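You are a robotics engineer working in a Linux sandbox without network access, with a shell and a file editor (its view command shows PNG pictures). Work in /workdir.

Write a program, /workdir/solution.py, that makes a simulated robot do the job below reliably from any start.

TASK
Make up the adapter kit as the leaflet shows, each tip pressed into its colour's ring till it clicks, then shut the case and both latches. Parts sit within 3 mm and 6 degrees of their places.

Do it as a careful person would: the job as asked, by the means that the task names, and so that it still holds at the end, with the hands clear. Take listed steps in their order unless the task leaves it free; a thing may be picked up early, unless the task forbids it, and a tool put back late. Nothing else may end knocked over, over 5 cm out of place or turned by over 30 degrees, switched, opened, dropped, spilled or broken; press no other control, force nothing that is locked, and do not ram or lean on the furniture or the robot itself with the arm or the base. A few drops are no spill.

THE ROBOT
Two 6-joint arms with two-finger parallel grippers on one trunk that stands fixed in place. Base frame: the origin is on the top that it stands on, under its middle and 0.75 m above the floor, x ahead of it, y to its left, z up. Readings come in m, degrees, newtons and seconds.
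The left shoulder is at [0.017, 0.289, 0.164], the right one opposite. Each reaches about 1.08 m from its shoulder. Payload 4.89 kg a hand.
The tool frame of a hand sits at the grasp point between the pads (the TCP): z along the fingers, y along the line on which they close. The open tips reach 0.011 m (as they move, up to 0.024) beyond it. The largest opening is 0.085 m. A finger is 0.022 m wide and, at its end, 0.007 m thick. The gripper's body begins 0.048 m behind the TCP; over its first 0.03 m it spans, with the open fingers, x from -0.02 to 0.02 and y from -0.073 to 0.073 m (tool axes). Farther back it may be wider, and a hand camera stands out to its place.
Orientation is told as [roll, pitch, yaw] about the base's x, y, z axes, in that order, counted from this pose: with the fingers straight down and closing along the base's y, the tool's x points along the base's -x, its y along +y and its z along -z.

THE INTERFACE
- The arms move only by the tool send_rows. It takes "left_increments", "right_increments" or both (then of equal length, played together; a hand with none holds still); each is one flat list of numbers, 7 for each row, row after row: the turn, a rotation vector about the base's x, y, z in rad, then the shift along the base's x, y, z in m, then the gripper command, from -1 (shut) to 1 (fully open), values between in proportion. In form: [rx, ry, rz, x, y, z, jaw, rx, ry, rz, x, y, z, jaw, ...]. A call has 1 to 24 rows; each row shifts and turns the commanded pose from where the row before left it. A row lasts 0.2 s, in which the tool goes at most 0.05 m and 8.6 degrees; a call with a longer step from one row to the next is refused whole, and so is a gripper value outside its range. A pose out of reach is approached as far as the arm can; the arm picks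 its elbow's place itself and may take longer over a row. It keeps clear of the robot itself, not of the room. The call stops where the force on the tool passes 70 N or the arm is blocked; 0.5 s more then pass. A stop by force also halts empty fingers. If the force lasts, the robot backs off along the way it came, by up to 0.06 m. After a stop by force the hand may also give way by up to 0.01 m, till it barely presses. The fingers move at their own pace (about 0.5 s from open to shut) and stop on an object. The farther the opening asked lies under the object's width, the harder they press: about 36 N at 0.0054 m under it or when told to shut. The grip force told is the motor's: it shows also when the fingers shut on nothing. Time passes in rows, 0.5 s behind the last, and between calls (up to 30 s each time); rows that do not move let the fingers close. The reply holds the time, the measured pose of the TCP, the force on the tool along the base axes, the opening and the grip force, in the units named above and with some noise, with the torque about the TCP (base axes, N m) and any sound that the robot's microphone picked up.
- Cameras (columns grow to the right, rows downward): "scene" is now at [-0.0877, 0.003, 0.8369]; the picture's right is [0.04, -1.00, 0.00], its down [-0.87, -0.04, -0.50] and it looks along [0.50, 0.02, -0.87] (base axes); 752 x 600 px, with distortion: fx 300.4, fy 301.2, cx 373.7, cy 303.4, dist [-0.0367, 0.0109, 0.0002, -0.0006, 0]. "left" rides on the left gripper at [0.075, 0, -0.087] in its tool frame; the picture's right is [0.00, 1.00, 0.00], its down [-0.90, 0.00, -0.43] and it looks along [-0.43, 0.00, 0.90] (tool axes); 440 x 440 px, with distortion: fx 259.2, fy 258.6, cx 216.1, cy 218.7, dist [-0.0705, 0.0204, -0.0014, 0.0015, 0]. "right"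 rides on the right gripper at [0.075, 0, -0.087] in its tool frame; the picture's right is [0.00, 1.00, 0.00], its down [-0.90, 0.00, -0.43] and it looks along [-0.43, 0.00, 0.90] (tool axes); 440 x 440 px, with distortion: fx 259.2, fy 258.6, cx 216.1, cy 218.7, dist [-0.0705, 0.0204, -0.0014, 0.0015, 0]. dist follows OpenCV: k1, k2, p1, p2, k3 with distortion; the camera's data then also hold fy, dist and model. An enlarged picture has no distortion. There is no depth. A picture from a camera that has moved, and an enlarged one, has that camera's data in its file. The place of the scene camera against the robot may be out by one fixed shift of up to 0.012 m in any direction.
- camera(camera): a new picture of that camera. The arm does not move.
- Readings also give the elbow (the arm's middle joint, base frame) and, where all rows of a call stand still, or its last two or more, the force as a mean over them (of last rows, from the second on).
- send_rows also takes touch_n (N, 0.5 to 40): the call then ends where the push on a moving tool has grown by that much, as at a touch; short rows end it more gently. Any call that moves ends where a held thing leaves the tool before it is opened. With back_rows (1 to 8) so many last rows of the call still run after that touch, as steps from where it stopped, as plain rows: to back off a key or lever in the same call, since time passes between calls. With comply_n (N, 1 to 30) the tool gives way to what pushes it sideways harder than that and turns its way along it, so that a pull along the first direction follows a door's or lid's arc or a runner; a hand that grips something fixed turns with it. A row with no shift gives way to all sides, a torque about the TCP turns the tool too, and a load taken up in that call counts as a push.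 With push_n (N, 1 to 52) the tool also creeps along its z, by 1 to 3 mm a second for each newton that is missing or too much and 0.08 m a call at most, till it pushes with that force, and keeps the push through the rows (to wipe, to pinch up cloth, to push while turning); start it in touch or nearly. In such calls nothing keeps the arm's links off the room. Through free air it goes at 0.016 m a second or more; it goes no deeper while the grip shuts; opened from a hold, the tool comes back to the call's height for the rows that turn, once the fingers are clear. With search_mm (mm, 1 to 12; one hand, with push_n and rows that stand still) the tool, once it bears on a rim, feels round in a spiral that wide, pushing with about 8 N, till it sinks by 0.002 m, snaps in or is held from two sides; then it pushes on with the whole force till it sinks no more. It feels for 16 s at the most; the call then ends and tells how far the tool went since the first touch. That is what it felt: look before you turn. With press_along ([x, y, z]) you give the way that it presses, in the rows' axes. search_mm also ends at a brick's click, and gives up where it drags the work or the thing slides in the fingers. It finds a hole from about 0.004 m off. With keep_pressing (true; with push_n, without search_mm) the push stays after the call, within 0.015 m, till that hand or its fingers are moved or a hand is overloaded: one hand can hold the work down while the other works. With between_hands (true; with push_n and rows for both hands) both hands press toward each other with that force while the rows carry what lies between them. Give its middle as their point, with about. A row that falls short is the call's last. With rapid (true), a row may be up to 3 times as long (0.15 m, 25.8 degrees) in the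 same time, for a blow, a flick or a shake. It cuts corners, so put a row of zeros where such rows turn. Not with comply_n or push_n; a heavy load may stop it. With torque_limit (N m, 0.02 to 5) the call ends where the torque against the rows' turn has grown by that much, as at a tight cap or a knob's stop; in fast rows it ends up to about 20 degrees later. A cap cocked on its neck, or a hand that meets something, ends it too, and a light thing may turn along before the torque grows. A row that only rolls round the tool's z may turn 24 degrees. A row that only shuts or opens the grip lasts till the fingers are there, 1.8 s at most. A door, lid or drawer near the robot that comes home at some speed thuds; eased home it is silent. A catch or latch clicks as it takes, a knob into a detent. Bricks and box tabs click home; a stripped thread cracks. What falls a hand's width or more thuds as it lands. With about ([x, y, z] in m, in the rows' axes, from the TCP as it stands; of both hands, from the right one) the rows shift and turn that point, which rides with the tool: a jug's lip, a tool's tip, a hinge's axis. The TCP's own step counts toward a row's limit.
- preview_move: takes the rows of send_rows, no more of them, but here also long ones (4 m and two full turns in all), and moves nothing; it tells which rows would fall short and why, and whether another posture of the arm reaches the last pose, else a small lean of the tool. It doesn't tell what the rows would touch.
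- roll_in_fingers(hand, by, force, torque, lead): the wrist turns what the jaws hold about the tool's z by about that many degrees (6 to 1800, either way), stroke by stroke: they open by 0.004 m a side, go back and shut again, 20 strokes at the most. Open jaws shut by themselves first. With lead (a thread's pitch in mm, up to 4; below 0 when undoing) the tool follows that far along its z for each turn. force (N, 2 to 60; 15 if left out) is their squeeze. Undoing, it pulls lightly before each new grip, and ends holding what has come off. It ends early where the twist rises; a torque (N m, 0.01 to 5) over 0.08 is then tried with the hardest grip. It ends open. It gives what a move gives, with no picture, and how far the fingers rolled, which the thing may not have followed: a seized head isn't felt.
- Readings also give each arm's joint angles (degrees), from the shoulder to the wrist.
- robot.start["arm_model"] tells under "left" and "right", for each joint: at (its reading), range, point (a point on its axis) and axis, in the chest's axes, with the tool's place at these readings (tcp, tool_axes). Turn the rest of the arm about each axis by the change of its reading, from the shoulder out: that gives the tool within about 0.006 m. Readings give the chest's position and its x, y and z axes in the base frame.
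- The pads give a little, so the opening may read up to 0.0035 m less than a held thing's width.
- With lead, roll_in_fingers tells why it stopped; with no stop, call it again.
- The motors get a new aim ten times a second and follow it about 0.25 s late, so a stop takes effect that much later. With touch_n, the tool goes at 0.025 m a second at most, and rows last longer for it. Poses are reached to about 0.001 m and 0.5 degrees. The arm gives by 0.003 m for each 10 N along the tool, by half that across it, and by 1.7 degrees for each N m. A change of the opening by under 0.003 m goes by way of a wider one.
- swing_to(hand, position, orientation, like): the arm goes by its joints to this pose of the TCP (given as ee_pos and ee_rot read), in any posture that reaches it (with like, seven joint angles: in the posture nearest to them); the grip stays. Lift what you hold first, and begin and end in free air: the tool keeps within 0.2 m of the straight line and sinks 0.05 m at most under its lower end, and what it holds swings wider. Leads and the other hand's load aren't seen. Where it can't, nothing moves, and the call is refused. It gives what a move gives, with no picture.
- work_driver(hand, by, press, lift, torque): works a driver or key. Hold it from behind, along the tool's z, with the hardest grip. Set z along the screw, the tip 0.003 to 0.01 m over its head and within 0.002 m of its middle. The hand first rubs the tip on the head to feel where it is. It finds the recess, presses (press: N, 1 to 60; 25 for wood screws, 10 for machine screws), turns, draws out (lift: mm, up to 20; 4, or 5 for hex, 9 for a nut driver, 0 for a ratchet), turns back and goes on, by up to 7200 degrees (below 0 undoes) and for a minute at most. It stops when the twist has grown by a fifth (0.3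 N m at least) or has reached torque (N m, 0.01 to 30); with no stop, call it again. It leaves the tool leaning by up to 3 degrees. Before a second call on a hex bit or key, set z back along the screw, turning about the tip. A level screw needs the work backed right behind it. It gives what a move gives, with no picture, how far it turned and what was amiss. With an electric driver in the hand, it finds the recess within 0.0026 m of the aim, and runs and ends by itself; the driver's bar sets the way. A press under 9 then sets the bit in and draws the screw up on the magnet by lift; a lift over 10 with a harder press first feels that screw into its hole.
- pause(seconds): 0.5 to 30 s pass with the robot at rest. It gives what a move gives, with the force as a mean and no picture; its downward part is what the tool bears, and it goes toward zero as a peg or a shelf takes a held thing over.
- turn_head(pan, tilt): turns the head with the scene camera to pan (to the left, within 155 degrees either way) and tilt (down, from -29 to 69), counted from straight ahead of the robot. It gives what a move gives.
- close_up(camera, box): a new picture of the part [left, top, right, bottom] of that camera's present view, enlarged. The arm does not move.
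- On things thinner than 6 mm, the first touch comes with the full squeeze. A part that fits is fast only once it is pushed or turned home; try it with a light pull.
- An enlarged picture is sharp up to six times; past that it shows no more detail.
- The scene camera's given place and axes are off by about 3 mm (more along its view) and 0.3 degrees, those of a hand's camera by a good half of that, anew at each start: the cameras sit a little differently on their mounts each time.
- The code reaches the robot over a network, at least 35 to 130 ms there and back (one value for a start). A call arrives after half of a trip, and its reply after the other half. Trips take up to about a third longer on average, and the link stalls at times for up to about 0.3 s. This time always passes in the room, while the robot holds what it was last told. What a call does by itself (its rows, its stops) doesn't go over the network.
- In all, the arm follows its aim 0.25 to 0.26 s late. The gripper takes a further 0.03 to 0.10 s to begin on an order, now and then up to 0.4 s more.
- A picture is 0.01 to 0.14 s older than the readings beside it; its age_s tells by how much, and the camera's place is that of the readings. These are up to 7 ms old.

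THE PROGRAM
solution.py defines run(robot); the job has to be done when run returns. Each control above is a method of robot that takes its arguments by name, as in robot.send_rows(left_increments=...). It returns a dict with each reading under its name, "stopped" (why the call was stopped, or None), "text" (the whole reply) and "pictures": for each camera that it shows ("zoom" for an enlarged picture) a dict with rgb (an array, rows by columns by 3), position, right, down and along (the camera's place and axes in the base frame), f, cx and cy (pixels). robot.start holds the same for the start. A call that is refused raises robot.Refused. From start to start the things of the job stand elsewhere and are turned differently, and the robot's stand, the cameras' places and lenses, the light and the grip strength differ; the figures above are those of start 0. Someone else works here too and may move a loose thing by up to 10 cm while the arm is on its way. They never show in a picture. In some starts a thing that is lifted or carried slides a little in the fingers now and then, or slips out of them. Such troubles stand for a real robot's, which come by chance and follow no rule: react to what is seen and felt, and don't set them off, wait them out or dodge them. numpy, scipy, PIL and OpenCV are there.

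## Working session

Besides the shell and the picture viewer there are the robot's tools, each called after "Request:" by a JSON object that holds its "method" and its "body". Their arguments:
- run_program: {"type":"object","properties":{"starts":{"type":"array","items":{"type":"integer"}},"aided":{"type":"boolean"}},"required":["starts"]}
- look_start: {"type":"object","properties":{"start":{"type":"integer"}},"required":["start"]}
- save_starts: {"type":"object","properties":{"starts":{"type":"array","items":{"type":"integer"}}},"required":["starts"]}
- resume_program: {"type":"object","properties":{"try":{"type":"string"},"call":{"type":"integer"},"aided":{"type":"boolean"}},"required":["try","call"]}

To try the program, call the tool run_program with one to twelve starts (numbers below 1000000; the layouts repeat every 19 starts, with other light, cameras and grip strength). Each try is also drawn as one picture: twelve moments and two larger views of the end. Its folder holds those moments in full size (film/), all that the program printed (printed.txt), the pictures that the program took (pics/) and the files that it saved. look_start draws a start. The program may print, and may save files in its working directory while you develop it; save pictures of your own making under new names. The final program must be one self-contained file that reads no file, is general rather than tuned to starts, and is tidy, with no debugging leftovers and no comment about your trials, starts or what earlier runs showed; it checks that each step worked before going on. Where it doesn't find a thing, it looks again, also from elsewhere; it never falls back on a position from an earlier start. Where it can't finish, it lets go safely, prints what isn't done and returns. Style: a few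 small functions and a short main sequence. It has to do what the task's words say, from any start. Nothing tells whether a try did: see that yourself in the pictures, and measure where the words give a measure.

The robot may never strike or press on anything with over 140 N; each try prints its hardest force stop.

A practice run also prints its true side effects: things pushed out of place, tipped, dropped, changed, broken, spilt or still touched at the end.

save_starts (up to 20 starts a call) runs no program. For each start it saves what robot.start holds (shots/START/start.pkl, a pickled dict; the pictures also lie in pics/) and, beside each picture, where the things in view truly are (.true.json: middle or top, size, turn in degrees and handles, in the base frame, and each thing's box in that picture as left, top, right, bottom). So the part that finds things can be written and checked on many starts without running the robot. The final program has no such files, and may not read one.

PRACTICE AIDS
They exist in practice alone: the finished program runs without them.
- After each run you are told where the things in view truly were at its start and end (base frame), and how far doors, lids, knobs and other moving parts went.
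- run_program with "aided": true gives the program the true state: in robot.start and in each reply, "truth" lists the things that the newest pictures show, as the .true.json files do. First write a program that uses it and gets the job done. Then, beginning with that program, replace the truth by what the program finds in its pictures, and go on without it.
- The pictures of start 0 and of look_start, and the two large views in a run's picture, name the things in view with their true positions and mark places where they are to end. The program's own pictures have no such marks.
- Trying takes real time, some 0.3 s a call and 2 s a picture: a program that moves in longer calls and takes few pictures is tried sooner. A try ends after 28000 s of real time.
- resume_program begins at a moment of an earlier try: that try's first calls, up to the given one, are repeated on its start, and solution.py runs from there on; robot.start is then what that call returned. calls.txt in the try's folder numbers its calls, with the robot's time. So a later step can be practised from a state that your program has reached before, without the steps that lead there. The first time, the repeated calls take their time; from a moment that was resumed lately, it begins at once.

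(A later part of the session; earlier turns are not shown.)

```bash
cd /workdir/dev; cat src/60_plan.py src/70_steps.py; cat build.sh; ls tails; cat tails/full.py tails/extra.py tails/dbg.py
```

```text
# ---------------------------------------------------------------- choosing how to hold a part

Grip = collections.namedtuple("Grip", "cost tool width")  # the tool's pose in the part's frame
Way = collections.namedtuple("Way", "cost part opening joints")  # the part's pose, turned to suit the grip
Plan = collections.namedtuple("Plan", "cost arm grip pick put")
Held = collections.namedtuple("Held", "name pose width source")  # the part's pose in the tool's frame
NO_PLAN = Plan(np.inf, None, None, None, None)
TAKING, LEAVING = (0.007, 0.004, 0.0025), (0.004, 0.002)  # how far each open finger may stand off the part


@functools.lru_cache(None)
def grips(name):
    """The ways to hold a part. The smaller and the more off its middle the pads' contact is, the more it costs."""
    shape, found = SHAPES[name], []
    for side in [np.eye(4), turn("x", 90) if name in TIPS else turn("z", 90)]:
        points = apply(inverse(side), shape.points if name in TIPS else shape.pieces[0]) / MM
        near, far = points[:, 1].min(), points[:, 1].max()
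        if far - near > 60:
            continue
        faces = [points[abs(points[:, 1] - y) < 0.25][:, ::2] for y in (near, far)]
        low, high = np.max([f.min(0) for f in faces], axis=0), np.min([f.max(0) for f in faces], axis=0)
        face = np.stack(np.meshgrid(*[np.linspace(a, b, int(b - a) + 2) for a, b in zip(low, high)]), -1).reshape(-1, 2)
        reaches = (np.ptp(points[:, 0]) / 2 - 1.6, -5, 1, 7, 11, 17)
        depths = FOAM + 1.8 - seat(name)[2, 3] / MM + np.arange(-10.5, 15, 3.5)
        signs = (-1, 1)
        if name in TIPS:
            depths, signs = ((-4.4,), signs) if side[2, 2] < 0.5 else (depths, (1,))
        for pitch, sign, reach, depth in itertools.product(PITCHES, signs, reaches, depths):
            along, across = np.array([[sign * np.sin(np.radians(pitch)), -np.cos(np.radians(pitch))],
                                      [sign * np.cos(np.radians(pitch)), np.sin(np.radians(pitch))]])
            end = np.array([(low[0] + high[0]) / 2 + sign * (reach - 11 * abs(across[0])), depth + 11 * across[1]])
            bites = np.min([11 - abs((face - end) @ across), (end - face) @ along, 37 - (end - face) @ along], axis=0)
            for cant in (0,) if name in TIPS or pitch > 45 else (0, -19, 19):
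                slant = np.sin(np.radians(cant))
                bite, width = bites.max() - abs(slant) * (far - near) / 2, round(far - near + bites.max() * abs(slant), 1) * MM
                if bite > 2.4:
                    touched = face[bites > 0]
                    spread, lever = np.sqrt(touched.var(0).sum()), touched[:, 0].mean()
                    cost = (4 / bite) ** 2 + (4 / spread) ** 2 + (lever / (spread + 3)) ** 2 + abs(cant) / 2
                    tool = side @ shift(end[0] * MM, (near + far) / 2 * MM, end[1] * MM) @ turn("y", -sign * pitch)
                    tool = tool @ turn("x", cant) @ shift(0, bite * slant / 2 * MM, fingertip(width)) @ DOWN
                    found += [Grip(cost, tool @ turn("z", flip), width) for flip in (0, 180)]
    return found


PITCHES = (0, 10, 20, 30, 45, 60, 75, 90, 105, 125, 145)


@functools.lru_cache(None)
def gripper_skin(opening):
    fingers = finger_boxes(opening)
    return np.vstack([skin(fingers[:2] + fingers[3:5], 4 * MM), skin(fingers[2::3], 7 * MM), skin(palm_boxes(opening), 0.013)])


@functools.lru_cache(None)
def pad_ends(opening):
    return np.array([[x, s * (opening / 2 + y), fingertip(opening), 1] for x in (-0.011, 0.011) for y in (0, 0.0075) for s in (-1, 1)])


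def tightness(world, tool, opening, boxes):
    """A cost that grows as the gripper comes near to things; infinite if it would touch one."""
    points = apply(tool, gripper_skin(opening))
    gaps = np.r_[separations(points, boxes + [BOTTOM]).min(1), world.from_clutter(points).min() - 2 * MM]
    return np.sum((2.2 * MM / gaps) ** 2) if gaps.min() > 0.8 * MM else np.inf


BOTTOM = box((-999, 999), (-999, 999), (-99, 0))


class Access:
    """The ways in which the hands can have their grips on a part at some pose."""

    def __init__(self, world, name, pose, margins):
        self.world, self.name, self.margins, self.boxes = world, name, margins, world.boxes(without=name)
        self.near = [b for b, d in zip(self.boxes, separations(pose[None, :3, 3], self.boxes)) if d < 0.19]
        if name in TIPS:
            pose = shift(*pose[:3, 3]) @ turn("z", np.degrees(np.arctan2(pose[1, 2], pose[0, 2]))) @ turn(
                "y", angle_between(pose[:3, 2], [0, 0, 1])) if pose[2, 2] < 0.9999 else pose
        self.poses = np.array([pose @ T for T in spins(name)])
        self.tools = self.poses[None] @ np.array([grip.tool for grip in grips(name)])[:, None]
        tilts, cants = np.degrees([np.arccos(-self.tools[..., 2, 2].clip(-1, 1)), np.arcsin(abs(self.tools[..., 2, 1]).clip(0, 1))])
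        possible = (tilts < 73) & (cants < 63)
        ends = np.array([pad_ends(grip.width) for grip in grips(name)])[np.nonzero(possible)[0]]
        ends = ends @ self.tools[possible][:, :3].transpose(0, 2, 1)
        possible[possible] = distances(ends.reshape(-1, 3), self.near + [BOTTOM]).reshape(-1, 8).min(1) > 0.8 * MM
        self.leaning = np.where(possible, (tilts / 55) ** 2 + (cants / 40) ** 2, np.inf)
        for tool in world.failures:
            if gap(tool, pose)[0] < 0.05:
                self.leaning += 4 * (abs((self.tools * tool).sum(2))[..., 1:3].min(-1) > 0.97)
        self.way, self.fingers = functools.lru_cache(None)(self.way), functools.lru_cache(None)(self.fingers)

    def fingers(self, k, spin):
        """The cost of the room for the gripper, and the best opening."""
        tool, width, own = self.tools[k, spin], grips(self.name)[k].width, SHAPES[self.name].boxes(self.poses[spin])
        if tightness(self.world, tool, width, self.near) == np.inf:
            return np.inf, None
        cost, opening = min((tightness(self.world, tool, width + 2 * margin, self.near + own[:1]), width + 2 * margin)
                            for margin in self.margins)
        clear = cost < np.inf and all(tightness(self.world, above(tool, height), opening, self.near) < np.inf
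                                      for height in (0.012, 0.03, HOVER))
        return (cost if clear else np.inf), opening

    def way(self, k, arm):
        """The cheapest way for this arm to have grip number k on the part."""
        options, other, choice = [], arm.other(parked=True), Way(np.inf, None, None, None)
        for spin in np.flatnonzero(self.leaning[k] < np.inf):
            tool = self.tools[k, spin]
            low, high = arm_joints(arm.side, tool), arm_joints(arm.side, above(tool))
            if low is not None and high is not None:
                options.append((self.leaning[k, spin] + effort(high, PARKED) / 250, spin, low, high))
        for cost, spin, low, high in sorted(options, key=lambda option: option[0]):
            if cost + 0.8 < choice.cost:
                slack = min(arm.slack(joints, other, self.boxes) for joints in (low, high))
                room, opening = self.fingers(k, spin) if slack > 0 else (np.inf, None)
                if cost + room + ramp(slack, 0.02, 0) < choice.cost:
                    choice = Way(cost + room + ramp(slack, 0.02, 0), self.poses[spin], opening, high)
        return choice


def transfer(source, goal, limit=30):
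    """The cheapest plan to take the part from one access to the other."""
    options, choice = grips(source.name), NO_PLAN._replace(cost=limit)
    bounds = np.array([grip.cost for grip in options]) + source.leaning.min(1) + goal.leaning.min(1)
    for k, arm in itertools.product(np.argsort(bounds), source.world.arms):
        if bounds[k] + 3 > choice.cost:
            break
        pick = source.way(k, arm)
        if options[k].cost + pick.cost + 1 < choice.cost:
            cost = options[k].cost + pick.cost + goal.way(k, arm).cost
            if cost < choice.cost:
                choice = Plan(cost, arm, options[k], pick, goal.way(k, arm))
    return choice if choice.arm else NO_PLAN


def stages(world, name, pose):
    """Poses on the board in which a part can be set down to be taken anew, the roomiest place first."""
    board, others = world.stands[0], [b for other, at in world.parts.items() if other != name for b in SHAPES[other].boxes(at)]
    places = apply(board, np.array([[x, y, 16] for x in (-60, -20, 20, 60) for y in (-50, 15, 55)]) * MM)
    room = np.minimum(distances(places, others + sum(case_boxes(world.case, world.lid), [])), world.from_clutter(places))
    rating = np.minimum(room, 0.08) - 0.1 * np.linalg.norm(places - [0.3, -0.1, 0], axis=1)
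    attitude = turn("y", 90) if name in TIPS and pose[2, 2] < 0.9 else np.eye(4)
    rise = -apply(attitude, SHAPES[name].points)[:, 2].min()
    return [[shift(*place) @ shift(z=rise) @ turn("z", yaw) @ attitude for yaw in range(0, 360, 45)]
            for place in places[np.argsort(-rating)[:3]]]


def choose(world, name, aside=False):
    """The plan for a part's next move, and whether that leads to its seat."""
    source = Access(world, name, world.parts[name], TAKING)
    goal = Access(world, name, world.case @ seat(name), LEAVING)
    direct, choice = NO_PLAN if aside else transfer(source, goal, 40), (np.inf, NO_PLAN)
    for poses in stages(world, name, world.parts[name]):
        for pose in poses:
            if min(direct.cost, choice[0]) > 13:
                stage = Access(world, name, pose, TAKING)
                onward = transfer(stage, goal, 15)
                plan = transfer(source, stage, 60) if onward.arm else NO_PLAN
                choice = min(choice, (plan.cost + onward.cost, plan), key=lambda option: option[0])
        if min(direct.cost, choice[0]) < 30:
            break
    return (direct, True) if direct.cost < choice[0] + 3 else (choice[1], False)


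def moves(world, names):
    """Possible next moves toward packing one of these parts: of its own, of a part in its way, or a daring one."""
    world.daring = 0
    for name in names:
        yield name, *choose(world, name)
    boxes = [b for name in names for b in SHAPES[name].boxes(world.parts[name])]
    gaps = {name: distances(pose[None, :3, 3], boxes)[0] for name, pose in world.parts.items()}
    for name in sorted(set(gaps) - {*names, *world.packed}, key=gaps.get):
        if gaps[name] < 0.045:
            yield name, *choose(world, name, aside=True)
    world.daring = 0.012
    for name in names:
        yield name, *choose(world, name)


# ---------------------------------------------------------------- packing

SLIDING = (0.0007, 0.0007, 0.004, 0.04, 0.04, 0.015)  # how a part may be off in the fingers, or in its seat


def take(world, name, plan):
    """Pick a part up."""
    arm, part, width = plan.arm, plan.pick.part, plan.grip.width
    tool, arm.jaw = part @ plan.grip.tool, plan.pick.opening
    arm.travel(plan.pick.joints)
    if not world.shows(arm.shoot(around(name, part)), name, FLAT, 1.5):
        world.relocate(name)
        if name not in world.parts or not alike(name, world.parts[name], part, 1.5, 4):
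            raise Trouble("the %s has moved" % name)
        arm.travel(plan.pick.joints)
    if arm.lower(tool, 3) < 2.5 * MM:
        arm.grip(0)
        if 0.88 * width - 2 * MM < arm.opening < width + 2 * MM:
            miss = change(np.eye(4), inverse(tool) @ arm.pose) * [1, 0, 1, 0, 1, 0]  # the pads set the rest right
            arm.held = Held(name, inverse(plan.grip.tool @ twist(miss)), arm.opening, plan.pick)
            del world.parts[name]
            return arm.rise()
    world.failures.append(tool)
    arm.grip(plan.pick.opening)
    arm.rise()
    world.relocate(name)
    raise Trouble("the fingers did not get hold of the %s" % name)


def carry(arm, name, joints):
    """Take the held part to a posture."""
    if arm.holds():
        arm.travel(joints)
    if not arm.holds():
        raise Trouble("the %s has slipped out of the fingers" % name)


def let_go(world, arm, opening):
    world.parts[arm.held.name], arm.held = arm.pose @ arm.held.pose, None
    arm.grip(opening)
    arm.rise()


def set_down(world, arm, name, way):
    """Set the held part down outside the case."""
    carry(arm, name, way.joints)
    arm.lower(way.part @ inverse(arm.held.pose), 2.5, slow=10, beyond=3)
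    let_go(world, arm, way.opening)
    world.relocate(name)


def put_back(world):
    """Return whatever a hand still holds to where it was taken."""
    for arm in world.arms:
        if arm.holds():
            set_down(world, arm, arm.held.name, arm.held.source)


def in_hand(arm, name, view):
    """See how the held part sits in the fingers, where it may have slid."""
    held = arm.pose @ arm.held.pose
    seen, _ = refine(SHAPES[name], held, [view], SLIDING, (5, 3, 2, 1.3, 0.8, 0.6))
    scores = [rate(name, pose, [view], []) / TYPICAL[kind(name)] for pose in (held, seen)]
    if max(scores) < 0.3 or arm.opening < 0.85 * arm.held.width:
        raise Trouble("the %s has shifted in the fingers" % name)
    if not alike(name, seen, held, 1, 2) and scores[1] > 1.2 * scores[0]:
        arm.held = arm.held._replace(pose=inverse(arm.pose) @ seen)


def line_up(world, arm, name, way):
    """Bring the held part over its seat, and see that the case is still where it was."""
    place = inverse(world.case) @ way.part
    carry(arm, name, way.joints)
    held = arm.pose @ arm.held.pose
    view = arm.shoot(np.vstack([world.ring_points(), around(name, held)]))
    case, (share,) = refine(RING_ROW, world.case, [view], FLAT, covers=world.boxes() + SHAPES[name].boxes(held))
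    if share < 0.4 or gap(case @ place, way.part)[0] > 1.2 * MM:
        world.measure_case()
        if gap(world.case @ place, way.part)[0] > 8 * MM:
            raise Trouble("the case has moved")
        carry(arm, name, way.joints)
        view = arm.shoot(around(name, arm.pose @ arm.held.pose))
    in_hand(arm, name, view)


def press_in(arm, name, goal):
    """Lower the held part into its pocket, or press it into its ring. True if it went home."""
    def home():
        return arm.holds() and ("snap" in arm.heard if name in TIPS else arm.pose[2, 3] < goal[2, 3] + 2 * MM)

    arm.lower(goal, 10 if name in TIPS else 6, slow=14, beyond=3)
    if arm.holds() and not home():
        arm.play([arm.aim], push_n=10, search_mm=3, press_along=[0, 0, -1])
        arm.aim = arm.pose
    return home()


def seat_part(world, arm, name, way):
    """Put the held part in its place in the case."""
    place = inverse(world.case) @ way.part
    for _ in range(3):
        line_up(world, arm, name, way._replace(part=world.case @ place))
        goal = world.case @ place @ inverse(arm.held.pose)
        if press_in(arm, name, goal):
            let_go(world, arm, way.opening)
            world.parts[name] = world.case @ place
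            return check(world, name, arm.shoot(around(name, world.parts[name])))
        arm.rise()
    world.failures.append(goal)
    raise Trouble("the %s does not go in" % name)


def check(world, name, view):
    """Look closer at a part, unless the view shows it in its place."""
    if not world.shows(view, name, SLIDING, 2.5):
        world.measure_case()
        world.relocate(name)


def move_part(world, names):
    """Make the next move toward packing one of these parts."""
    possible = (move for move in moves(world, names) if move[1].arm)
    name, plan, seated = next(possible, (None, None, None))
    if not plan:
        raise Trouble("there is no way to get at: " + ", ".join(names))
    take(world, name, plan)
    (seat_part if seated else set_down)(world, plan.arm, name, plan.put)


def pack(world, names):
    """Pack the parts of one step of the leaflet. Gives up once the same trouble has come up four times."""
    troubles = collections.Counter()
    for _ in range(10 + 4 * len(names)):
        todo = [name for name in names if name not in world.packed]
        if not todo or 4 in troubles.values():
            break
        try:
            put_back(world)
            if all(name in world.parts for name in todo):
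                move_part(world, todo)
            else:
                world.find_again(todo)
        except Trouble as trouble:
            print(trouble)
            troubles[str(trouble)] += 1
    if not set(names) <= set(world.packed):
        raise Trouble("a step of the leaflet cannot be finished")


# ---------------------------------------------------------------- shutting the case

def stroke(world, path, places):
    """Bring shut fingers over the start of a path of (y, z) in the case's frame, at one of these places along it.

    Returns the arm and the tool's poses.
    """
    options, boxes = [], world.boxes()
    for arm, x, yaw in itertools.product(world.arms, places, (-90, 90)):
        poses = [world.case @ shift(x * MM, y * MM, z * MM + fingertip(0)) @ turn("z", yaw) @ DOWN for y, z in path]
        joints = [arm_joints(arm.side, T) for T in [above(poses[0])] + poses]
        if all(q is not None for q in joints) and np.ptp(joints, axis=0)[5] < 120:
            slack = min(arm.slack(q, arm.other(parked=True), boxes) for q in joints)
            options.append((effort(joints[0], arm.joints) + abs(x) + 20000 * max(0.03 - slack, 0), arm, poses, joints[0]))
    if not options:
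        raise Trouble("the case is out of reach")
    _, arm, poses, joints = min(options, key=lambda option: option[0])
    arm.jaw = 0
    arm.travel(joints)
    return arm, poses


def shut_lid(world):
    """Tip the lid forward from behind, and ease it down. True if it lies shut."""
    path = []
    for angle in (108, *range(100, 9, -6)):
        c, s = np.cos(np.radians(angle)), np.sin(np.radians(angle))
        out, up = (180, 75) if angle > 100 else (180, 55) if angle > 45 else (170, 44 + 11 * s)
        path.append((166.5 - out * c + up * s, 22 + out * s + up * c))
    arm, poses = stroke(world, path + [(0, LID_TOP)], (0, -50, 50, -100, 100))
    swept = arm.lower(poses[0], 3) < 5 * MM and arm.play(poses[1:-1])
    if swept and abs(arm.lower(poses[-1], 8, beyond=3)) < 2 * MM:
        world.lid = 0
    arm.rise()
    return world.lid == 0


def shut_latch(world, x):
    """Swing a latch up with the fingertips, and push it home. True if it clicks."""
    angles = np.radians(np.arange(80, 19, -5))
    path = np.c_[-48.5 - 30.5 * np.sin(angles), 3.2 + 24.4 * (np.cos(angles) - 0.17)]
    arm, poses = stroke(world, [path[0] - [4, 0], *path, *(path[-1] + [1.5 * k, 0] for k in range(1, 9))], (x,))
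    clicked = False
    if arm.lower(poses[0], 3) < 2 * MM:
        for part in [poses[1:-8]] + [[pose] for pose in poses[-8:]]:
            arm.play(part)
            clicked = "click" in arm.heard
            if clicked:
                break
    arm.line(shift(*-0.008 * world.case[:3, 1]) @ arm.aim)
    arm.rise()
    return clicked


def insist(world, what, step, *details):
    """Try a step up to three times, with a new look at the case after each failure."""
    for _ in range(3):
        try:
            if step(world, *details):
                return world.shut.append(what)
        except Trouble as trouble:
            print(trouble)
        world.look_over()
    raise Trouble("the %s does not shut" % what)


def withdraw(world):
    """Leave the hands empty and clear of the table."""
    for step in [lambda: put_back(world)] + [arm.park for arm in world.arms]:
        try:
            step()
        except Trouble as trouble:
            print(trouble)


def run(robot):
    world = World(robot)
    try:
        world.look_over()
        world.calibrate()
        world.survey(ORDER)
        for names in LEAFLET:
            pack(world, names)
        insist(world, "lid", shut_lid)
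        for latch, x in LATCHES.items():
            insist(world, latch, shut_latch, x)
    except Trouble as trouble:
        print(trouble)
        print("Not done:", ", ".join(job for job in (*ORDER, "lid", *LATCHES) if job not in world.packed + world.shut))
    withdraw(world)
#!/bin/bash
cd /workdir; cat dev/src/*.py > dev/kit.py; cp dev/kit.py solution.py
for t in "$@"; do cat dev/tails/$t.py >> solution.py; done
python3 -m py_compile solution.py
collect.py
dbg.py
extra.py
full.py
selfcol.py
selfcol2.py
survey.py
t.py
touch.py

TRACE=['recognise','World.inspect','World.look_over','World.measure_case','World.survey','World.find_again','Arm.lower','choose','take','set_down','press_in','seat_part','carry','in_hand','shut_lid','shut_latch','pack','find_shut_case']
import sys as _sys
def _truth(name,pose):
    t=R.truth.get(name)
    if not t or len(R.calls)-t['call']>1: return ''
    if name=='case': return f"truth-belief {np.round((np.array(t['centre'])-apply(pose,[0,0.062,0]))[:2]*1000,1).tolist()} yaw {t.get('yaw')}/{heading(pose):.1f}"
    pts=SHAPES[name].points; c=apply(pose,(pts.min(0)+pts.max(0))/2)
    return f"truth-belief {np.round((np.array(t['centre'])-c)*1000,1).tolist()} tilt {t.get('tilt')}/{angle_between(pose[:3,2],[0,0,1]):.0f} yaw {t.get('yaw')}/{heading(pose):.0f}"
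_refine,_rate=refine,rate
def refine(shape,pose,*a,**k):
    r=_refine(shape,pose,*a,**k); who=_sys._getframe(1).f_code.co_name
    if who in ('shows','line_up','measure_case','in_hand','track'):
        v=change(pose,r[0]); name=next((n for n in SHAPES if SHAPES[n] is shape),'case')
        say('    fit',who,name,np.round(v[:3]*1000,1).tolist(),np.round(np.degrees(v[3:]),1).tolist(),np.round(r[1],2).tolist(),_truth(name,pose))
    return r
def rate(name,pose,*a):
    r=_rate(name,pose,*a)
    if _sys._getframe(1).f_code.co_name in ('shows','line_up','in_hand'): say('    rate',name,round(r,2))
    return r
_play=Arm.play
def play(s,poses,**k):
    r=_play(s,poses,**k)
    if k or not r: say('    play',s.side[0],len(poses),k,r,'miss',np.round(change(poses[-1],s.pose)[:3]*1000,1).tolist(),'F',s.force.tolist(),'open',s.opening)
    return r
Arm.play=play
_inspect=World.inspect
def inspect(s,name,near):
    r=_inspect(s,name,near)
    if r: say('    found',r.name,round(r.score,2),_truth(r.name,r.pose))
    return r
World.inspect=inspect

_insist=insist
def insist(world,what,*a):
    if what=='lid':
        say('EXTRA seated')
        for name in ORDER:
            try: world.inspect(name,world.parts[name])
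            except Trouble as e: say('EXTRA',name,e)
        say('EXTRA end')
    _insist(world,what,*a)
    if what!='first latch':
        case=world.case; world.look_over(); say('EXTRA shut',show(case),_truth('case',case)); world.move_case(case)


# ---- development harness
import pickle, time, traceback, sys
NAME={'white power brick':'brick','tied white lead':'lead','black car plug':'car plug','round pin mains head':'EU','three pin mains head':'UK','flat pin mains head':'US','slant pin mains head':'AU','kit case':'case',**{c+' barrel tip':c for c in TIPS}}
class Rec:
    def __init__(s,r): s.r=r; s.calls=[]; s.start=r.start; s.Refused=r.Refused; s.truth={}; s.t=0; s.note(r.start)
    def note(s,reply):
        s.t=reply.get('time',s.t)
        for t in reply.get('truth') or []: s.truth[NAME.get(t['name'],t['name'])]=dict(t,call=len(s.calls))
    def __getattr__(s,n):
        def f(**k):
            reply=getattr(s.r,n)(**k); s.note(reply)
            c=dict(reply); c['pictures']={a:dict(p,rgb=cv2.imencode('.png',p['rgb'])[1]) for a,p in (reply.get('pictures') or {}).items()}
            s.calls.append((n,k,c))
            if reply.get('stopped') or 'heard' in reply['text']: say('   ',n,{a:b for a,b in k.items() if 'incr' not in a},'stopped:',str(reply.get('stopped')).split(';')[0][:90],[l for l in reply['text'].splitlines() if 'heard' in l])
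            return reply
        return f
LINES=[]; R=None; W=[]
def say(*a):
    LINES.append(f"{len(R.calls):4d} {R.t:4.0f} "+' '.join(str(x) for x in a))
    if type(R.r).__name__=='Fake': print(LINES[-1])
    else: open('log.txt','a').write(LINES[-1]+'\n')
def P(T): return f"[{' '.join('%.1f'%(1000*x) for x in T[:3,3])} y{heading(T):.0f} t{angle_between(T[:3,2],[0,0,1]):.0f}]"
def show(x):
    if isinstance(x,np.ndarray): return P(x) if x.shape==(4,4) else np.round(x,3).tolist() if x.size<8 else '..'
    if isinstance(x,float): return round(x,3)
    if isinstance(x,Plan): return x.arm and f'Plan({x.arm.side} {x.grip.cost:.1f}+{x.pick.cost:.1f}+{x.put.cost:.1f} p{angle_between(x.grip.tool[:3,2],[0,0,-1]):.0f} w{x.grip.width*1000:.0f} o{x.pick.opening*1000:.0f})'
    if isinstance(x,Way): return '_'
    if isinstance(x,(list,tuple)): return "("+",".join(str(show(y)) for y in x)+")" if len(x)<5 else '..'
    if isinstance(x,Arm): return x.side
    return x if isinstance(x,(str,int,bool,type(None))) else '_'
def traced(f,label):
    def g(*a,**k):
        t=time.process_time()
        try: r=f(*a,**k)
        except Trouble as e: say(label,show(a),'TROUBLE',e); raise
        t=time.process_time()-t
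        say(label,show(a),'->',show(r),f'{t:.0f}s' if t>3 else ''); return r
    return g
for n in TRACE:
    if '.' in n: c,m=n.split('.'); setattr(globals()[c],m,traced(getattr(globals()[c],m),m))
    else: globals()[n]=traced(globals()[n],n)
_init=World.__init__
def init(s,*a): W.append(s); _init(s,*a)
World.__init__=init
_run=run
def run(robot):
    global R
    R=Rec(robot); t0=time.time(); c0=time.process_time()
    try: _run(R)
    finally:
        print('real',round(time.time()-t0),'cpu',round(time.process_time()-c0),'calls',len(R.calls),'troubles',sum('TROUBLE' in l for l in LINES))
        if type(robot).__name__!='Fake':
            open('log.txt','w').write('\n'.join(LINES)+'\n'); pickle.dump((dict(R.start),R.calls),open('tape.pkl','wb'))
```

```bash
cd /workdir; ls runs | tail -30; grep -n -i "slip\|left the tool\|shifted\|thud" runs/02[4-7]*/log.txt | cut -c1-230
```

```text
018_start7
019_start0
019_start14
019_start18
019_start7
020_start18
021_start18
022_start14
022_start18
023_start0
023_start9
024_start0
024_start4
024_start9
025_start5
026_start0
026_start2
027_start0
027_start1
027_start10
027_start13
027_start16
027_start3
027_start4
027_start5
027_start6
027_start7
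027_start8
027_start9
off
runs/026_start0/log.txt:136: 179  395 carry (left,[11.067, -21.536, 144.423, 122.887, 90.0, -80.343]) TROUBLE a part has slipped out of the fingers
runs/026_start0/log.txt:137: 179  395 seat_part (_,left,_) TROUBLE a part has slipped out of the fingers
runs/026_start2/log.txt:49: 108  245 carry (left,[37.948, 14.32, 111.47, 125.79, 90.0, -56.531]) TROUBLE a part has slipped out of the fingers
runs/026_start2/log.txt:50: 108  245 seat_part (_,left,_) TROUBLE a part has slipped out of the fingers
runs/026_start2/log.txt:51: 109  246     send_rows {} stopped: stopped in row 1 (left hand): the held thing left the tool; the commanded pose is now the measured one []
runs/026_start2/log.txt:301: 305  644     send_rows {} stopped: stopped in row 18 (right hand): the held thing left the tool; the commanded pose is now the measured one []
runs/027_start10/log.txt:220: 223  443 in_hand (left,red,_) TROUBLE the red has shifted in the fingers
runs/027_start10/log.txt:221: 223  443 seat_part (_,left,red,_) TROUBLE the red has shifted in the fingers
runs/027_start10/log.txt:222: 224  444     send_rows {} stopped: stopped in row 2 (left hand): the held thing left the tool []
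runs/027_start10/log.txt:223: 225  446 carry (left,red,[42.876, 20.433, 104.32, 124.754, 90.0, -45.211]) TROUBLE the red has slipped out of the fingers
runs/027_start10/log.txt:224: 225  446 set_down (_,left,red,_) TROUBLE the red has slipped out of the fingers
runs/027_start5/log.txt:110: 150  358     send_rows {} stopped: stopped in row 4 (right hand): the held thing left the tool []
runs/027_start5/log.txt:112: 151  359 carry (right,lead,[18.815, 5.337, 119.003, 107.17, 98.26, -114.935]) TROUBLE the lead has slipped out of the fingers
runs/027_start5/log.txt:113: 151  359 set_down (_,right,lead,_) TROUBLE the lead has slipped out of the fingers
runs/027_start5/log.txt:164: 202  460 in_hand (left,UK,_) TROUBLE the UK has shifted in the fingers
runs/027_start5/log.txt:165: 202  460 seat_part (_,left,UK,_) TROUBLE the UK has shifted in the fingers
runs/027_start5/log.txt:307: 310  660 in_hand (right,pink,_) TROUBLE the pink has shifted in the fingers
runs/027_start5/log.txt:308: 310  660 seat_part (_,right,pink,_) TROUBLE the pink has shifted in the fingers
```

```bash
cd /workdir/dev; cat replay.py ed.py evalflow.py diag.py mock.py | head -220
```

```text
"python3 replay.py RUN [own]: replays a recorded run offline with the present solution.py (or the run's own)"
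import sys,pickle,glob,cv2,numpy as np
class Diverged(BaseException): pass
class Fake:
    offline=1
    class Refused(Exception): pass
    def __init__(s,run,tol=2e-3,until=None): s.start,s.calls=pickle.load(open(glob.glob(f'/workdir/runs/{run}/**/tape.pkl',recursive=True)[0],'rb')); s.k=0; s.tol=tol; s.until=until
    def __getattr__(s,n):
        def f(**k):
            if s.k>=len(s.calls) or s.k==s.until: raise Diverged('end of tape')
            m,a,r=s.calls[s.k]; s.k+=1
            if m!=n or set(a)!=set(k) or any('incr' in x and np.abs(np.reshape(a[x],(-1,7))[:,:6].sum(0)-np.reshape(k[x],(-1,7))[:,:6].sum(0)).max()>s.tol for x in a): raise Diverged(f'call {s.k}: {m} vs {n}')
            r=dict(r); r['pictures']={c:dict(p,rgb=cv2.imdecode(p['rgb'],1)) for c,p in r['pictures'].items()}; return r
        return f
def load(run,own=True):
    g={'__name__':'sol'}; p=f'/workdir/runs/{run}/solution.py' if own else '/workdir/solution.py'; exec(compile(open(p).read(),p,'exec'),g); return g
def go(g,run,quiet=False,**k):
    if quiet: g['say']=lambda *a:None
    try: g['run'](Fake(run,**k))
    except Diverged as e: print('stop:',e)
    return g['W'][-1]
if __name__=='__main__': go(load(sys.argv[1],len(sys.argv)>2),sys.argv[1])
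def sub(p,pairs):
    p='/workdir/dev/'+(p if '/' in p else 'src/'+p); s=open(p).read()
    for a,b in pairs:
        assert a in s,(p,a); s=s.replace(a,b)
    open(p,'w').write(s)
def between(p,a,b,new):
    p='/workdir/dev/'+(p if '/' in p else 'src/'+p); s=open(p).read(); i=s.index(a); j=s.index(b,i+1) if b else len(s)
    open(p,'w').write(s[:i]+new+s[j:])
"offline run of the whole sequence with perfect sight"
import sys,time,traceback
from mock import *
from multiprocessing import Pool
cv2.setNumThreads(1)
def one(s):
    w=world(f'off/{s}',s); R=w.robot; out=[]; R.floor=0; calls=[0]; t0=time.process_time()
    if s==9: w.parts['green']=shift(0.395,-0.11,0.006)@turn('z',176+90)@turn('y',90)@shift(z=0.005)
    send=R.send_rows
    def sr(**k):
        r=send(**k); r['text']='heard: click snap'; calls[0]+=1
        for a in SIDES: r[a+'_opening']=max(r[a+'_opening'],R.floor)
        return r
    R.send_rows=sr
    def tk(world,name,plan):
        R.floor=plan.grip.width
        if world.daring: out.append('daring '+name)
        return TAKE(world,name,plan)
    def ins(self,name,near):
        views=[]
        for _ in range(2): views.append(self.look(around(name,near),views))
        return Fit(1,name,near,FLAT)
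    kit.take=tk; World.shows=lambda *a:True; World.inspect=ins; kit.rate=lambda *a:1; kit.refine=lambda sh,p,*a,**k:(p,[1]); kit.print=lambda *a:out.append(' '.join(map(str,a)))
    Arm.lower=lambda self,goal,force,slow=8,beyond=0: LOWER(self,goal,force,slow,0)
    try:
        for n in ORDER:
            try: w.inspect(n,w.parts[n])
            except Trouble as e: out.append(f'inspect {n}: {e}')
        rows0=R.rows
        for names in LEAFLET:
            try: pack(w,names)
            except Trouble as e:
                out.append(str(e))
                for n in names:
                    if n not in w.packed: w.parts[n]=w.case@seat(n)
        R.floor=0; assert shut_lid(w)
        for x in (-80,80): assert shut_latch(w,x)
        for a in w.arms: a.park()
    except Exception as e: out.append(traceback.format_exc()[-600:])
    print(s,f'cpu {time.process_time()-t0:.0f}s rows {rows0}+{R.rows-rows0} calls {calls[0]}',dict(collections.Counter(out)),flush=True)
TAKE,LOWER=kit.take,Arm.lower
if __name__=='__main__': Pool(2,maxtasksperchild=1).map(one,[int(a) for a in sys.argv[1:]] or range(19),1)
import sys
from mock import *
def terms(arm,joints,other,boxes):
    T, upper, fore, wrist, gripper = arm_spheres(arm.side, joints); w=arm.world
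    hand = np.vstack([wrist, gripper]); free = np.vstack([fore, wrist]); every = np.vstack([upper, fore, hand])
    p,r=free[:,:3],free[:,3]
    return dict(self=spacing(hand, upper) - 0.036, pole=spacing(every, TRUNK) - 0.012, other=spacing(every, other) - 0.038,
      boxes=(distances(p,boxes)-r).min()-0.015, clutter=(w.from_clutter(p)-r).min()-0.015, table=(p[:,2]-r).min()-0.015, upper=(distances(upper[-16:, :3], boxes) - upper[-16:, 3]).min() - 0.02)
def diag(w,n,A,ks=None,fingers=True):
    for arm in w.arms:
        res=[]; other=arm.other(parked=True); tot=ik=0
        for k,sp in np.argwhere(np.isfinite(A.leaning)):
            if ks is not None and k not in ks: continue
            tot+=1
            tool=A.tools[k,sp]; lo,hi=arm_joints(arm.side,tool),arm_joints(arm.side,above(tool))
            if lo is None or hi is None: continue
            ik+=1
            if fingers and A.fingers(k,sp)[0]==np.inf: continue
            a,b=terms(arm,lo,other,A.boxes),terms(arm,hi,other,A.boxes); t={x:min(a[x],b[x]) for x in a}; key=min(t,key=t.get)
            res.append((round(t[key]*1000),key,round(angle_between(tool[:3,2],[0,0,-1]))))
        res.sort(reverse=True); seen=[]
        for r in res:
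            if r[1:] not in [x[1:] for x in seen]: seen.append(r)
        print('  ',arm.side,tot,'ik',ik,'fingers',len(res),seen[:5])
if __name__=='__main__':
  for a in sys.argv[1:]:
    s,n=a.split(':'); s=int(s); w=world(f'off/{s}',s)
    for m in ORDER[:ORDER.index(n)]: w.parts[m]=w.case@seat(m); w.packed.append(m)
    print(s,n,np.round(w.parts[n][:3,3]*1000),round(heading(w.parts[n])),np.round(w.parts[n][:3,2],2)); diag(w,n,Access(w,n,w.parts[n],(0.007,0.004,0.0025)))
from common import *
import kit
from kit import *
class Mock:
    def __init__(s,start):
        s.start=load_start(start); s.T={}; s.jaw={}; s.rows=0
        for a in SIDES:
            T=shift(*s.start[a+'_ee_pos']); T[:3,:3]=Rot.from_euler('xyz',s.start[a+'_ee_rot'],degrees=True).as_matrix(); s.T[a]=T@DOWN; s.jaw[a]=0.085
    def camera(s,camera): return s.start
    def send_rows(s,**k):
        r=dict(stopped=None,text='')
        for a in SIDES:
            for row in np.reshape(k.get(a+'_increments',[]),(-1,7)):
                assert np.linalg.norm(row[:3])<np.radians(8.6) and np.linalg.norm(row[3:6])<0.05,row
                s.T[a]=changed(s.T[a],np.r_[row[3:6],row[:3]]); s.jaw[a]=(row[6]+1)*0.0425; s.rows+=1
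            r[a+'_ee_pos']=s.T[a][:3,3]; r[a+'_ee_rot']=Rot.from_matrix((s.T[a]@DOWN)[:3,:3]).as_euler('xyz',degrees=True); r[a+'_opening']=s.jaw[a]; r[a+'_wrist_force']=[0,0,0]
        return r
def world(run,start=None):
    start=int(run.split('start')[1]) if start is None else start
    D=pickle.load(open(glob.glob(f'/workdir/runs/{run}/**/world.pkl',recursive=True)[0],'rb')); R=Mock(start%19); w=World(R); w.robot=R
    for a in w.arms: a.park(); a.shoot=lambda pts,a=a: View(np.zeros((4,4,3)),a.pose@a.lens,1,(0,0))
    w.case,w.parts,w.stands,w.clutter=D["case"],D['parts'],D['stands'],View(*D['clutter'])
    return w
```

```bash
cd /workdir; for s in 0 1 3 4 5 6 7 8 9 10 13 16; do echo -n "$s: "; grep -h "^real" runs/027_start$s/printed.txt; done; sed -n 205,262p runs/027_start10/log.txt | cut -c1-200; nproc; free -g
```

```text
0: real 1328 cpu 87 calls 416 troubles 0
1: real 1641 cpu 170 calls 452 troubles 1
3: real 1331 cpu 106 calls 380 troubles 0
4: real 1404 cpu 107 calls 408 troubles 1
5: real 1836 cpu 184 calls 515 troubles 12
6: real 1259 cpu 79 calls 390 troubles 0
7: real 1713 cpu 357 calls 437 troubles 6
8: real 1337 cpu 104 calls 415 troubles 1
9: real 131 cpu 5 calls 25 troubles 0
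10: real 1191 cpu 135 calls 295 troubles 5
13: real 111 cpu 5 calls 20 troubles 0
16: real 651 cpu 107 calls 111 troubles 1
 211  422 press_in (right,pink,[245.4 124.5 45.1 y-178 t180]) -> True 
 214  425     fit shows pink [-0.2, 0.2, 0.6] [-0.1, 1.0, 0.0] [0.57] truth-belief [-0.4, 0.5, 0.7] tilt 0/0 yaw -178.0/2
 214  425     rate pink 0.43
 214  425 seat_part (_,right,pink,_) -> None 
 214  425 choose (_,red) -> (Plan(left 0.6+0.7+2.2 p0 w12 o26),True) 
 217  434     fit shows red [0.2, 0.4, 0.0] [0.0, -0.0, 2.2] [0.64] truth-belief [0.1, 0.3, 0.5] tilt 0/0 yaw 64.0/2
 217  434     rate red 0.56
 219  438     play l 11 {'touch_n': 3} True miss [-1.1, -0.4, -0.4] F [0.7, -0.2, -0.3] open 0.0261
 219  438 lower (left,[386.9 -66.3 36.8 y92 t180],3) -> -0.0 
 221  440 take (_,red,Plan(left 0.6+0.7+2.2 p0 w12 o26)) -> None 
 222  443 carry (left,red,[31.388, -17.069, 141.684, 124.615, 90.0, -56.487]) -> None 
 223  443     fit line_up case [0.1, -0.0, 0.0] [0.0, 0.0, 0.3] [0.76] truth-belief [-0.9, 0.2] yaw -88.0/-87.9
 223  443     fit in_hand red [0.0, 0.0, -0.1] [-0.2, -0.1, -0.0] [0.23] truth-belief [0.5, -2.2, -46.3] tilt 15/1 yaw 60.0/-88
 223  443     rate red 0.06
 223  443     rate red 0.06
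 223  443 in_hand (left,red,_) TROUBLE the red has shifted in the fingers
 223  443 seat_part (_,left,red,_) TROUBLE the red has shifted in the fingers
 224  444     send_rows {} stopped: stopped in row 2 (left hand): the held thing left the tool []
 225  446 carry (left,red,[42.876, 20.433, 104.32, 124.754, 90.0, -45.211]) TROUBLE the red has slipped out of the fingers
 225  446 set_down (_,left,red,_) TROUBLE the red has slipped out of the fingers
 232  450 look_over (_) -> None 5s
 236  464 recognise ((red),(_,_),[271.3 160.5 19.0 y120 t0],..) -> ((0.714,red,[271.0 159.7 25.2 y-154 t90],..),0.252) 
 236  464     found red 0.71 truth-belief [0.2, -0.2, -0.2] tilt 90/90 yaw -154.0/-154
 236  464 inspect (_,red,[271.3 160.5 19.0 y120 t0]) -> (0.714,red,[271.0 159.7 25.2 y-154 t90],..) 
 236  464 survey (_,(red,orange,yellow,white)) -> None 
 236  464 find_again (_,(red,orange,yellow,white)) -> None 6s
 236  464 choose (_,red) -> (None,False) 6s
 236  464 choose (_,orange) -> (Plan(right 0.6+0.6+2.3 p0 w12 o26),True) 
 239  478     fit shows orange [-0.4, 0.3, 0.0] [-0.0, 0.0, 0.1] [0.59] truth-belief [0.2, 0.3, 0.5] tilt 0/0 yaw -11.0/-2
 239  478     rate orange 0.5
 241  482     play r 11 {'touch_n': 3} True miss [-0.0, -0.9, 0.7] F [0.0, -0.1, 0.1] open 0.0259
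 241  482 lower (right,[407.8 -216.3 36.8 y-167 t180],3) -> 0.001 
 243  484 take (_,orange,Plan(right 0.6+0.6+2.3 p0 w12 o26)) -> None 
 244  488 carry (right,orange,[60.498, 24.266, 97.068, 121.334, 90.0, 73.374]) -> None 
 245  488     fit line_up case [-0.4, 0.2, 0.0] [-0.0, -0.0, 0.1] [0.88] truth-belief [-0.9, 0.2] yaw -88.0/-87.9
 245  488     fit in_hand orange [0.0, 0.1, 0.7] [0.0, -0.0, -0.0] [0.67] truth-belief [0.3, -0.2, 0.2] tilt 0/0 yaw -38.0/-13
 245  488     rate orange 0.28
 245  488     rate orange 0.44
 245  488 in_hand (right,orange,_) -> None 
 247  492     send_rows {'touch_n': 10} stopped: None ['heard: snap']
 247  492     play r 16 {'touch_n': 10} True miss [-0.7, 0.1, 2.9] F [-1.4, 2.6, 5.0] open 0.0126
 247  492 lower (right,[242.7 176.6 46.3 y167 t180],10) -> -0.0 
 247  492 press_in (right,orange,[242.7 176.6 46.3 y167 t180]) -> True 
 250  496     fit shows orange [-0.3, 0.2, 0.7] [0.1, 1.3, -0.0] [0.67] truth-belief [-0.5, -0.5, 0.7] tilt 0/0 yaw -38.0/-13
 250  496     rate orange 0.54
 250  496 seat_part (_,right,orange,_) -> None 
 250  496 choose (_,red) -> (None,False) 4s
 250  496 choose (_,yellow) -> (Plan(left 0.9+1.6+1.2 p0 w12 o26),True) 
 254  513     fit shows yellow [0.1, 0.4, 0.0] [0.0, -0.0, 0.0] [0.52] truth-belief [-0.3, 0.5, 0.5] tilt 0/0 yaw 109.0/-2
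 254  513     rate yellow 0.48
 256  517     play l 11 {'touch_n': 3} True miss [-1.0, -0.4, 0.3] F [-0.3, 0.1, 0.8] open 0.0262
 256  517 lower (left,[195.8 -377.6 40.3 y28 t180],3) -> 0.0 
 258  520 take (_,yellow,Plan(left 0.9+1.6+1.2 p0 w12 o26)) -> None 
 259  524 carry (left,yellow,[21.301, -27.67, 146.545, 118.875, 90.0, -36.574]) -> None 
 260  524     fit line_up case [0.1, -0.4, 0.0] [0.0, -0.0, 0.1] [0.72] truth-belief [-0.9, 0.2] yaw -88.0/-87.9
 260  524     fit in_hand yellow [-0.0, 0.1, 0.7] [0.6, 0.3, -0.0] [0.61] truth-belief [-0.2, -0.2, 0.1] tilt 1/0 yaw -157.0/-58
 260  524     rate yellow 0.28
 260  524     rate yellow 0.4
2
               total        used        free      shared  buff/cache   available
Mem:               3           0           3           0           0           3
Swap:              0           0           0
```

```bash
cd /workdir; sed -n 150,185p runs/027_start5/log.txt | cut -c1-200; echo ...; sed -n 290,335p runs/027_start5/log.txt | cut -c1-200
```

```text
 194  446     rate lead 0.64
 194  446 seat_part (_,left,lead,_) -> None 
 194  446 pack (_,(lead,brick)) -> None 57s
 194  446 choose (_,UK) -> (Plan(left 1.1+1.0+1.6 p0 w34 o48),True) 
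 196  450     fit shows UK [0.2, -0.0, -0.0] [-0.0, 0.0, 0.0] [0.79] truth-belief [0.1, 0.9, 0.0] tilt 0/0 yaw -148.0/-148
 196  450     rate UK 0.77
 198  454     play l 11 {'touch_n': 3} True miss [0.9, -1.2, 1.0] F [0.0, 0.2, 1.3] open 0.0486
 198  454 lower (left,[231.9 -419.9 36.3 y32 t180],3) -> 0.001 
 200  456 take (_,UK,Plan(left 1.1+1.0+1.6 p0 w34 o48)) -> None 
 201  460 carry (left,UK,[26.584, -3.656, 131.715, 128.059, 90.0, -60.53]) -> None 
 202  460     fit line_up case [-0.1, 0.3, 0.0] [0.0, 0.0, -0.3] [0.79] truth-belief [-0.5, 0.8] yaw -87.0/-87.1
 202  460     fit in_hand UK [-0.5, 0.1, 2.5] [-0.1, -0.4, 0.1] [0.31] truth-belief [-1.2, 1.3, -8.2] tilt 1/0 yaw -87.0/-87
 202  460     rate UK 0.14
 202  460     rate UK 0.28
 202  460 in_hand (left,UK,_) TROUBLE the UK has shifted in the fingers
 202  460 seat_part (_,left,UK,_) TROUBLE the UK has shifted in the fingers
 203  464 carry (left,UK,[69.437, 57.508, 40.414, 97.922, 90.0, -78.435]) -> None 
 205  467     send_rows {'touch_n': 2.5} stopped: stopped in row 7 (left hand): the force on the tool changed by as much as was asked []
 205  467     play l 13 {'touch_n': 2.5} False miss [-0.3, -0.3, 12.4] F [-0.4, 0.3, 0.5] open 0.0281
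 205  467 lower (left,[231.8 -419.9 37.5 y32 t180],2.5) -> 0.009 
 212  478 recognise ((EU,UK,US,AU),(_,_),[231.5 -420.2 19.6 y-148 t0],..) -> ((0.872,UK,[232.8 -419.8 10.2 y-148 t0],..),0.331) 3s
 212  478     found UK 0.87 truth-belief [0.2, 0.8, 0.0] tilt 0/0 yaw -148.0/-148
 212  478 inspect (_,UK,[231.5 -420.2 19.6 y-148 t0]) -> (0.872,UK,[232.8 -419.8 10.2 y-148 t0],..) 4s
 212  478 set_down (_,left,UK,_) -> None 4s
 212  478 choose (_,UK) -> (Plan(left 1.1+0.9+1.6 p0 w34 o48),True) 
 215  489     fit shows UK [-0.0, 0.2, -0.0] [-0.0, -0.0, 0.1] [0.78] truth-belief [0.2, 0.8, 0.0] tilt 0/0 yaw -148.0/-148
 215  489     rate UK 0.76
 217  493     play l 11 {'touch_n': 3} True miss [-0.1, 0.1, 0.7] F [0.0, 0.9, -0.3] open 0.0486
 217  493 lower (left,[232.8 -419.8 36.3 y32 t180],3) -> 0.001 
 219  496 take (_,UK,Plan(left 1.1+0.9+1.6 p0 w34 o48)) -> None 
 220  499 carry (left,UK,[26.584, -3.656, 131.715, 128.059, 90.0, -60.53]) -> None 
 221  499     fit line_up case [0.1, 0.3, 0.0] [0.0, 0.0, -0.1] [0.78] truth-belief [-0.5, 0.8] yaw -87.0/-87.1
 221  499     fit in_hand UK [0.3, -0.3, -0.2] [0.2, -0.0, 0.0] [0.6] truth-belief [-0.1, 0.6, 0.6] tilt 0/0 yaw -87.0/-87
 221  499     rate UK 0.45
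 221  499     rate UK 0.59
 221  499 in_hand (left,UK,_) -> None 
...
 302  644 take (_,pink,Plan(right 0.7+0.8+1.9 p0 w12 o26)) -> None 
 303  647 carry (right,pink,[50.716, 15.691, 109.438, 125.129, 90.0, 47.821]) -> None 
 304  647     fit line_up case [0.4, 0.4, 0.0] [-0.0, 0.0, 0.0] [0.68] truth-belief [0.1, 0.7] yaw -87.0/-87.1
 304  647     fit in_hand pink [-0.0, -0.2, 0.2] [0.3, 0.2, -0.0] [0.31] truth-belief [0.1, -0.4, 0.9] tilt 0/0 yaw 1.0/-177
 304  647     rate pink 0.18
 304  647     rate pink 0.2
 304  647 in_hand (right,pink,_) -> None 
 306  652     play r 16 {'touch_n': 10} True miss [0.6, 0.8, 2.4] F [-0.6, -0.3, 4.5] open 0.012
 306  652 lower (right,[295.6 79.4 44.8 y-177 t180],10) -> -0.001 
 307  658     send_rows {'push_n': 10, 'search_mm': 3, 'press_along': [0, 0, -1]} stopped: stopped in row 1 (right hand): it sank and bears again, or is held from two sides []
 307  658     play r 1 {'push_n': 10, 'search_mm': 3, 'press_along': [0, 0, -1]} False miss [0.1, 1.3, 1.1] F [-1.0, 1.0, 0.5] open 0.012
 307  658 press_in (right,pink,[295.6 79.4 44.8 y-177 t180]) -> False 
 309  660 carry (right,pink,[50.716, 15.691, 109.438, 125.129, 90.0, 47.821]) -> None 
 310  660     fit line_up case [0.2, 0.6, 0.0] [-0.0, 0.0, 0.0] [0.67] truth-belief [0.1, 0.7] yaw -87.0/-87.1
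 310  660     fit in_hand pink [-0.1, 0.0, -1.7] [0.1, -0.1, 0.0] [0.27] truth-belief [-0.1, 0.2, 6.0] tilt 0/0 yaw -8.0/-177
 310  660     rate pink 0.09
 310  660     rate pink 0.18
 310  660 in_hand (right,pink,_) TROUBLE the pink has shifted in the fingers
 310  660 seat_part (_,right,pink,_) TROUBLE the pink has shifted in the fingers
 311  663 carry (right,pink,[-7.663, -3.183, 132.722, 129.538, 90.0, -2.465]) -> None 
 313  667     play r 13 {'touch_n': 2.5} True miss [0.7, -0.6, -0.3] F [-0.6, 0.6, -0.5] open 0.012
 313  667 lower (right,[453.4 -337.7 36.0 y175 t180],2.5) -> -0.003 
 319  676 recognise ((pink),(_,_),[449.9 -338.0 18.2 y175 t0],..) -> ((0.461,pink,[449.5 -338.5 21.5 y12 t0],..),0.131) 
 321  682 recognise ((pink),(_,_,_),[449.5 -338.5 21.5 y12 t0],..) -> ((0.479,pink,[449.5 -338.5 21.5 y12 t0],..),0.154) 4s
 323  688 recognise ((pink),(_,_,_,_),[449.5 -338.5 21.5 y12 t0],..) -> ((0.523,pink,[450.0 -338.6 21.5 y-2 t0],..),0.159) 5s
 323  688     found pink 0.52 truth-belief [-0.0, 0.6, 0.5] tilt 0/0 yaw -16.0/-2
 323  688 inspect (_,pink,[449.9 -338.0 18.2 y175 t0]) -> (0.523,pink,[450.0 -338.6 21.5 y-2 t0],..) 13s
 323  688 set_down (_,right,pink,_) -> None 13s
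 323  688 choose (_,pink) -> (Plan(right 0.7+0.8+1.9 p0 w12 o26),True) 
 325  699     fit shows pink [-0.7, 0.2, 0.0] [-0.0, 0.0, 0.0] [0.47] truth-belief [-0.0, 0.6, 0.5] tilt 0/0 yaw -16.0/-2
 325  699     rate pink 0.4
 327  703     play r 11 {'touch_n': 3} True miss [-0.4, -0.2, -0.3] F [0.5, 0.8, -0.5] open 0.0261
 327  703 lower (right,[454.0 -338.7 36.8 y178 t180],3) -> -0.0 
 329  705 take (_,pink,Plan(right 0.7+0.8+1.9 p0 w12 o26)) -> None 
 330  708 carry (right,pink,[50.716, 15.691, 109.438, 125.129, 90.0, 47.821]) -> None 
 331  708     fit line_up case [0.0, 0.4, 0.0] [-0.0, 0.0, 0.0] [0.68] truth-belief [0.1, 0.7] yaw -87.0/-87.1
 331  708     fit in_hand pink [-0.1, -0.1, -0.2] [0.3, 0.3, -0.0] [0.31] truth-belief [-0.4, 0.1, 0.7] tilt 0/0 yaw -11.0/-177
 331  708     rate pink 0.18
 331  708     rate pink 0.21
 331  708 in_hand (right,pink,_) -> None 
 333  713     send_rows {'touch_n': 10} stopped: None ['heard: snap']
 333  713     play r 16 {'touch_n': 10} True miss [0.4, 1.1, 2.6] F [2.3, -0.5, 5.3] open 0.0125
 333  713 lower (right,[295.0 79.3 45.3 y-177 t180],10) -> -0.0 
 333  713 press_in (right,pink,[295.0 79.3 45.3 y-177 t180]) -> True 
 336  716     fit shows pink [-0.0, 0.3, 0.5] [-0.3, 0.5, 0.0] [0.51] truth-belief [0.6, 0.8, 0.7] tilt 0/0 yaw -11.0/-177
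 336  716     rate pink 0.39
```

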